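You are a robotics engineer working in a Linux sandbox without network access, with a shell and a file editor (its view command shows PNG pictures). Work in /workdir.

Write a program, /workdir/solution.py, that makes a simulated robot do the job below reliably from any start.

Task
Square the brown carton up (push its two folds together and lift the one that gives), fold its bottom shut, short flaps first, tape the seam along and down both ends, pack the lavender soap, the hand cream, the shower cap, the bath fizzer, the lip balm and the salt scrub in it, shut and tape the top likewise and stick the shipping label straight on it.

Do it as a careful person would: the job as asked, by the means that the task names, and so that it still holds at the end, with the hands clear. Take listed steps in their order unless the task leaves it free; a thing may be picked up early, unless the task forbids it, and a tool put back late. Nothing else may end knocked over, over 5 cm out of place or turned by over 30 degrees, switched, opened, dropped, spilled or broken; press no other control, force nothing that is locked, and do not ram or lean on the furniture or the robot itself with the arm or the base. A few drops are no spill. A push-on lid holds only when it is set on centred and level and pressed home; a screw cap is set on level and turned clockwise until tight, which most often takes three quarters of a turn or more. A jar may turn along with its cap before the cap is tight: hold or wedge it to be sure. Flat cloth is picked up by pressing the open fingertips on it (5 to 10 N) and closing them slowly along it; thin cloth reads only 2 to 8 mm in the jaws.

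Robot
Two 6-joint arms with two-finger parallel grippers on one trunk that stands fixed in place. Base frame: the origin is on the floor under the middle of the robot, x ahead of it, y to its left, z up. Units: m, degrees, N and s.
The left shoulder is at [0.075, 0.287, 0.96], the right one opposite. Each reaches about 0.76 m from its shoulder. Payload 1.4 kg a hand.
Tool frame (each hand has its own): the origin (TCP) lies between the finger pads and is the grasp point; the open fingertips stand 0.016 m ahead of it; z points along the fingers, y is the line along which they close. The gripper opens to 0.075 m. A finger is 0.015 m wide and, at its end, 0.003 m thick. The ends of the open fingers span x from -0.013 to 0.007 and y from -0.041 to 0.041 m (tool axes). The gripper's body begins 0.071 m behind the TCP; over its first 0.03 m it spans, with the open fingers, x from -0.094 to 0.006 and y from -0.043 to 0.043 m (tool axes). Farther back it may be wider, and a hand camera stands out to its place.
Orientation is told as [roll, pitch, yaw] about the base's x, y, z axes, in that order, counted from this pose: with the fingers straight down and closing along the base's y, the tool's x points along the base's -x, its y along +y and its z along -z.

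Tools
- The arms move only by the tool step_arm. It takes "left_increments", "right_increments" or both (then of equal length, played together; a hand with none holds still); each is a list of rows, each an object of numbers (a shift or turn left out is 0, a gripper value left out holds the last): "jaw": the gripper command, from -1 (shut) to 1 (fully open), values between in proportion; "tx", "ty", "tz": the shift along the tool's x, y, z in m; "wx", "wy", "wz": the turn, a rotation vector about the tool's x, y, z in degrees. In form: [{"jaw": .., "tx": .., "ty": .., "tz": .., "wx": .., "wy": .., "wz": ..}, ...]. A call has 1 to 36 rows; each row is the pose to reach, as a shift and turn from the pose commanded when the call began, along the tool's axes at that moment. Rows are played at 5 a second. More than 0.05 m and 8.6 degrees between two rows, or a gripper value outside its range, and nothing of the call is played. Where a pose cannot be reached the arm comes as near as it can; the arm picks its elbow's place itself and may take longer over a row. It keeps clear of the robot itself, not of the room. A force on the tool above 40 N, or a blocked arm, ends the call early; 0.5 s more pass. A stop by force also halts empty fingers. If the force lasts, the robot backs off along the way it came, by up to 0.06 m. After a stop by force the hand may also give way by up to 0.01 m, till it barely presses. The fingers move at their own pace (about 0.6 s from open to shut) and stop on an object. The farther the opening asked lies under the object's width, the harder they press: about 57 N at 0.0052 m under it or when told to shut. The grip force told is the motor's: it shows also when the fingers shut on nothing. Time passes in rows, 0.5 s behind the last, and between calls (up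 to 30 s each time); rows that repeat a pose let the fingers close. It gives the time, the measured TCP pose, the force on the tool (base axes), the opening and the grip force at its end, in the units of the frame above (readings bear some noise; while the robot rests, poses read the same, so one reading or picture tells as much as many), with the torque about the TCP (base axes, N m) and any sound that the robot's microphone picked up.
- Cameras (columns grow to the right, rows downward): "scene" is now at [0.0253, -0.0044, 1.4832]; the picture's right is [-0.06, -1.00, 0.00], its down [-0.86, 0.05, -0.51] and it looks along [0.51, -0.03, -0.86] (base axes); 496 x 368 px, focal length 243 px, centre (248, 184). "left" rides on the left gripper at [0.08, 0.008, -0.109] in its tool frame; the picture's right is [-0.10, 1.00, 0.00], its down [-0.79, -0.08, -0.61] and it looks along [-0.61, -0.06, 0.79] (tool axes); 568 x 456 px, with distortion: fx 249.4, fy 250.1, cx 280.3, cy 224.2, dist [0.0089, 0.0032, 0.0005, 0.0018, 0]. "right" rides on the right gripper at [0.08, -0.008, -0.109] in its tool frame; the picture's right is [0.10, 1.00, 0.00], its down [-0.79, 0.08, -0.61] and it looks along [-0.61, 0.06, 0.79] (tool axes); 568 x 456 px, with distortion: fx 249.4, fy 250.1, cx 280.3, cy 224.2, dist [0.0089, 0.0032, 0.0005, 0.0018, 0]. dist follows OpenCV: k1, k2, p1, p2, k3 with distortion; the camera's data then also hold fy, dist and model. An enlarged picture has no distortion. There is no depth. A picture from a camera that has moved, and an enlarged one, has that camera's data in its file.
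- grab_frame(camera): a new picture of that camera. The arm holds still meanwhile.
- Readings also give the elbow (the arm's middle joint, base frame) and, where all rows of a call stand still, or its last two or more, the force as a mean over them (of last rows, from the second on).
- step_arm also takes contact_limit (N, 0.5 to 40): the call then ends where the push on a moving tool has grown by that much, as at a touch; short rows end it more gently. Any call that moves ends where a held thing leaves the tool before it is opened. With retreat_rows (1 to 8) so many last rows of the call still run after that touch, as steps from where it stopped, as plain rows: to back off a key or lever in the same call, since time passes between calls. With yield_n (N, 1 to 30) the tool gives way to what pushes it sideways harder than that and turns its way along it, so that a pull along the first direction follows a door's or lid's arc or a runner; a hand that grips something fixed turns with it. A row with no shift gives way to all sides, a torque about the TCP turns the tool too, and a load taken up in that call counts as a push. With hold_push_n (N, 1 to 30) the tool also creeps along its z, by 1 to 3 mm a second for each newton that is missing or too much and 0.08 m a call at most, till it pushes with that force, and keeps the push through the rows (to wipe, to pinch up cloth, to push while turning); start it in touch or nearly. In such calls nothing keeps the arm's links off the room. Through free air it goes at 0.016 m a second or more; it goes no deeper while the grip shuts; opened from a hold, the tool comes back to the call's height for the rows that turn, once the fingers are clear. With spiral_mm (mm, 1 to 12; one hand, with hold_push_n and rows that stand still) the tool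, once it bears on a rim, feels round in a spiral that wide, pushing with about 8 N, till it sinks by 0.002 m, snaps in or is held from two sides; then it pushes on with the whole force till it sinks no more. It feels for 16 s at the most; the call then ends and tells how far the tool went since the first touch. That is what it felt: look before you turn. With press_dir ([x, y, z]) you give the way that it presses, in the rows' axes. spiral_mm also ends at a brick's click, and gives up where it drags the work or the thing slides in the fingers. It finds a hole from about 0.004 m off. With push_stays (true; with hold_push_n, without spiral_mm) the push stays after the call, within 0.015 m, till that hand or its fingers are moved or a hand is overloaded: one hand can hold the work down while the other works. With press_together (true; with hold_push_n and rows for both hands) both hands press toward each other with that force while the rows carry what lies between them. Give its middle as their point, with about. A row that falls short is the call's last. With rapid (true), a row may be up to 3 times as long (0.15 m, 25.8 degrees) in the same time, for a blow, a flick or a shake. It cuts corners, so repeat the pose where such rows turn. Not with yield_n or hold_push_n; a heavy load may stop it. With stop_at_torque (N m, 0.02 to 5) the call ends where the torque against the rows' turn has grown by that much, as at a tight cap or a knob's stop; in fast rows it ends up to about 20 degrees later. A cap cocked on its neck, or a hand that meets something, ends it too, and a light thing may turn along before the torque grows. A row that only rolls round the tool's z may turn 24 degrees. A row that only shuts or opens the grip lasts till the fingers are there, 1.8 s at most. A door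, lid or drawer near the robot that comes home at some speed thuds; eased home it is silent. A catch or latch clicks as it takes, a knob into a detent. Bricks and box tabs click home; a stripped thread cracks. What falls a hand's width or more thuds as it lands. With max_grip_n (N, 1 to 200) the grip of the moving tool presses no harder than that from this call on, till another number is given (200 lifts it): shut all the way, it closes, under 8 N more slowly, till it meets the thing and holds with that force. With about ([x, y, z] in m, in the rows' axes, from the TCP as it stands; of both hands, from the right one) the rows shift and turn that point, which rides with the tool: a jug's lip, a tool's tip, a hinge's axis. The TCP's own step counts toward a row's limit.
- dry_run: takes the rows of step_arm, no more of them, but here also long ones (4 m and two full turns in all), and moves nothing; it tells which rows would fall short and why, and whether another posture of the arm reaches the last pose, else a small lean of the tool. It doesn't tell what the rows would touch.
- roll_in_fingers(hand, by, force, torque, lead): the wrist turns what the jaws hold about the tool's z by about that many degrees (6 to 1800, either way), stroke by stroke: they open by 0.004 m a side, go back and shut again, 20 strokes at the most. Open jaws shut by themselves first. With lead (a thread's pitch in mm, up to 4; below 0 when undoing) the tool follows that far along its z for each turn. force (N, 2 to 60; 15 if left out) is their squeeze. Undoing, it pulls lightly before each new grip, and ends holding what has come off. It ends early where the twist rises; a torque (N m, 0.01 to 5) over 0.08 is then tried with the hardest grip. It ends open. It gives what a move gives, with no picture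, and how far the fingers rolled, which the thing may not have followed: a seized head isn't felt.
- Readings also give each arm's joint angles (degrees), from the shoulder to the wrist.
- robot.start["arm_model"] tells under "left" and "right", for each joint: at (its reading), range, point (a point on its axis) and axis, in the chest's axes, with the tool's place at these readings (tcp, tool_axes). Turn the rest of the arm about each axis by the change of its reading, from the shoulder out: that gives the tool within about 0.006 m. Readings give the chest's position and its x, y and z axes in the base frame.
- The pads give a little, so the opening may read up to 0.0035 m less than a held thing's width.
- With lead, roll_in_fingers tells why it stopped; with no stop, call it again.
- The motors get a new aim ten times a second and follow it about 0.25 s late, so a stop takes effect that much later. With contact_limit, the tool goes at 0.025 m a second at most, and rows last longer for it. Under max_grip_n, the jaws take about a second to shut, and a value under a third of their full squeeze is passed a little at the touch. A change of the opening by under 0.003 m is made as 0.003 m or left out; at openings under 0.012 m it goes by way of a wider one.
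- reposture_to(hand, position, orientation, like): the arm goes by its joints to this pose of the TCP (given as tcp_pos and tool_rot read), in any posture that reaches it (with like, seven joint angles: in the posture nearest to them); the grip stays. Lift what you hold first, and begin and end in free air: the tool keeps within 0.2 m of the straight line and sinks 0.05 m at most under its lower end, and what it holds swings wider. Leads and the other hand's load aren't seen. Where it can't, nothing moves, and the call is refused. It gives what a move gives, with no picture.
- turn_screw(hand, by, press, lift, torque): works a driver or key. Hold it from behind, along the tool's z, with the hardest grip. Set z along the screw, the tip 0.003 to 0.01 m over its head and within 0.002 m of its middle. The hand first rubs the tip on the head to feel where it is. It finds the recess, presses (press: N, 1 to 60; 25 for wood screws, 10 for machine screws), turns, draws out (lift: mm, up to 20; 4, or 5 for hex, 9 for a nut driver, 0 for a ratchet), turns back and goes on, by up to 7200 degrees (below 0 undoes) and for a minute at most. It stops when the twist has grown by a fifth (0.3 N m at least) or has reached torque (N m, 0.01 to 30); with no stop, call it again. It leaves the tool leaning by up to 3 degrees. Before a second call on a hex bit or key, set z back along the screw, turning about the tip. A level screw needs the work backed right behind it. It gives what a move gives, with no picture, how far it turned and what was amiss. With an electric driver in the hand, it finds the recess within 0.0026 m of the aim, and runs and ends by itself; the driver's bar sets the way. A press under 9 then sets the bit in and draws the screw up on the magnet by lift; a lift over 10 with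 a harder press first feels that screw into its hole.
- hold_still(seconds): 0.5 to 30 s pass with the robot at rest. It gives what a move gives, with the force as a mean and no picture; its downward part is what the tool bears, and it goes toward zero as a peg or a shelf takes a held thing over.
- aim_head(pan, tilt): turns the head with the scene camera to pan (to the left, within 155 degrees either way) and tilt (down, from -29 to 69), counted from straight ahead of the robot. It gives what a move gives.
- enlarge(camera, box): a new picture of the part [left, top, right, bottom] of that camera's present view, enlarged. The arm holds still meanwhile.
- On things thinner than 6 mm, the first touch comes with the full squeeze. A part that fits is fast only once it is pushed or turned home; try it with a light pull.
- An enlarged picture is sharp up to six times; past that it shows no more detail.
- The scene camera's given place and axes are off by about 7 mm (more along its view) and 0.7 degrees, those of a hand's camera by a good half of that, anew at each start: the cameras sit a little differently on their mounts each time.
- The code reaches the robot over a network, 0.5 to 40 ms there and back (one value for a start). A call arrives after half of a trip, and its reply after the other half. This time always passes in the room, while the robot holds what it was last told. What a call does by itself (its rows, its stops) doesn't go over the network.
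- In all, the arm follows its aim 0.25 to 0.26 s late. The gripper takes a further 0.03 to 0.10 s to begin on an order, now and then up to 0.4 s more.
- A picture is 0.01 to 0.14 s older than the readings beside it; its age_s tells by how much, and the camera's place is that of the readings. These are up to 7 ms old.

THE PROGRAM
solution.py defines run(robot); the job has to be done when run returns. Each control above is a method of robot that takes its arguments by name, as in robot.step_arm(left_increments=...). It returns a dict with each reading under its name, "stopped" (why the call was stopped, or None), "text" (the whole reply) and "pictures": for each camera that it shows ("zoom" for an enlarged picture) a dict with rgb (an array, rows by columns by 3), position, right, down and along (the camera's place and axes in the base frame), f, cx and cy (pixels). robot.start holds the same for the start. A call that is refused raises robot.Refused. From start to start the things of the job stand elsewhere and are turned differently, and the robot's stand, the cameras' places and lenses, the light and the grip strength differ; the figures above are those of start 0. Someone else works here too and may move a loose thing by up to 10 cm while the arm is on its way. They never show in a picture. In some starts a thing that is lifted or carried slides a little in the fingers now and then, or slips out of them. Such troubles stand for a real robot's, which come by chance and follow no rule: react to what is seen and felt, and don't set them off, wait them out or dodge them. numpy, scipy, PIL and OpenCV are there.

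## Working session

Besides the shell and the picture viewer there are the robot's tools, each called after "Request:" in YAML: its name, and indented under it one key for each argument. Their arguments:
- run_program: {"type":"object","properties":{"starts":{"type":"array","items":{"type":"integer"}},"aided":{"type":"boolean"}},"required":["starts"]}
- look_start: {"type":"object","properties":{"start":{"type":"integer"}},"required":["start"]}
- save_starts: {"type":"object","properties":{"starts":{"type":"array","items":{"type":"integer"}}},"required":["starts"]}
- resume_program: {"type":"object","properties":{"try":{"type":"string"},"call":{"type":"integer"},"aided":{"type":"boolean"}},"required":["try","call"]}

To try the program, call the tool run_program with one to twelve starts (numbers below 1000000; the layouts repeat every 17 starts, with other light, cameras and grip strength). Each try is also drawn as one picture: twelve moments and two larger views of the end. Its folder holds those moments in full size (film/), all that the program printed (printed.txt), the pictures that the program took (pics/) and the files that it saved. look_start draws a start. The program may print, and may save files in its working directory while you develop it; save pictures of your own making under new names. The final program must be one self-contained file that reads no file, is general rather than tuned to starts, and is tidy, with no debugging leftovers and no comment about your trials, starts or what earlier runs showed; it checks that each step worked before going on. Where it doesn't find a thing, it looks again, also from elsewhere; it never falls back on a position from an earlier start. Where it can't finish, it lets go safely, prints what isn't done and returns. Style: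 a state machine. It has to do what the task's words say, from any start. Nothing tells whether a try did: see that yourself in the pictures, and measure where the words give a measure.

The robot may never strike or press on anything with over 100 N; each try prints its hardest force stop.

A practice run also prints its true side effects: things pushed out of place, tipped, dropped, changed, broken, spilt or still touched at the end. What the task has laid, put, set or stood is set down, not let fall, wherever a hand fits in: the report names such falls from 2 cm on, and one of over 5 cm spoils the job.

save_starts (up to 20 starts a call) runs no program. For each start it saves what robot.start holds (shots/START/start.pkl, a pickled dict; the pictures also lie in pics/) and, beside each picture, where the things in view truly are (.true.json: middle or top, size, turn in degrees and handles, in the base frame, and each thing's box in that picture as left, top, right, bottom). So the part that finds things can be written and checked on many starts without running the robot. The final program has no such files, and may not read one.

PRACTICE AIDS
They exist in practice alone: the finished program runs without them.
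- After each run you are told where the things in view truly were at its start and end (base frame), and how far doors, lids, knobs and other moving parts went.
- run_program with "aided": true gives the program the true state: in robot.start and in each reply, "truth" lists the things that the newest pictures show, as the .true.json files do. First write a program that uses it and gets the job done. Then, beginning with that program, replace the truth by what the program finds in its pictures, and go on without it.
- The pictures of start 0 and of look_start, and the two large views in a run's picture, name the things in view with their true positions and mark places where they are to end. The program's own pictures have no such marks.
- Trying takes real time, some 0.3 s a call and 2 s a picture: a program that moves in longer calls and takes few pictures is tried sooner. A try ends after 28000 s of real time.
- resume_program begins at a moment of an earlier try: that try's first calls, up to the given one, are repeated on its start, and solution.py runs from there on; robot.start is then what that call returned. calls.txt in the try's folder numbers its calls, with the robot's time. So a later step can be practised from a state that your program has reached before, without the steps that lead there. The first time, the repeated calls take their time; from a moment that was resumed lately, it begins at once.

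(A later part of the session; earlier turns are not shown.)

View /workdir/pics/m.png

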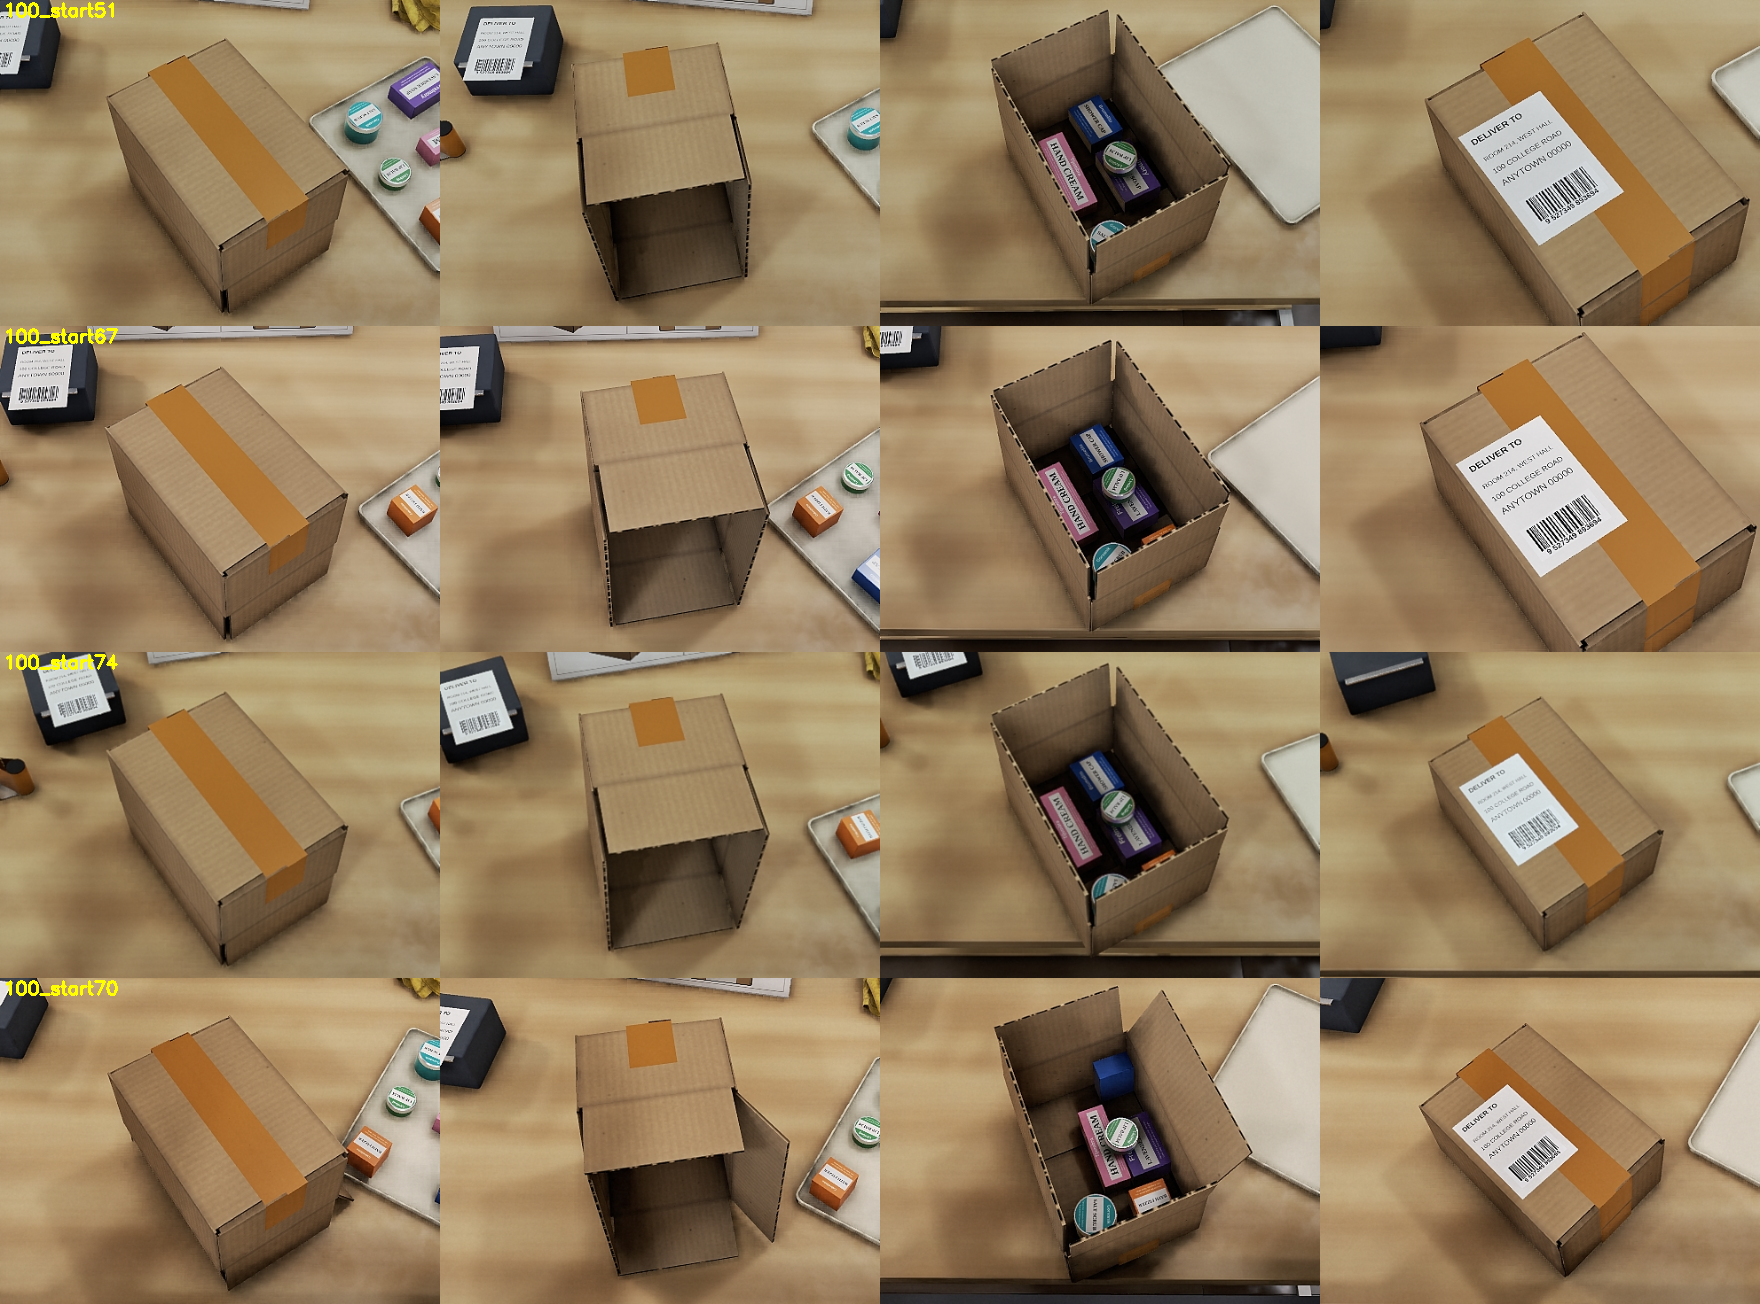

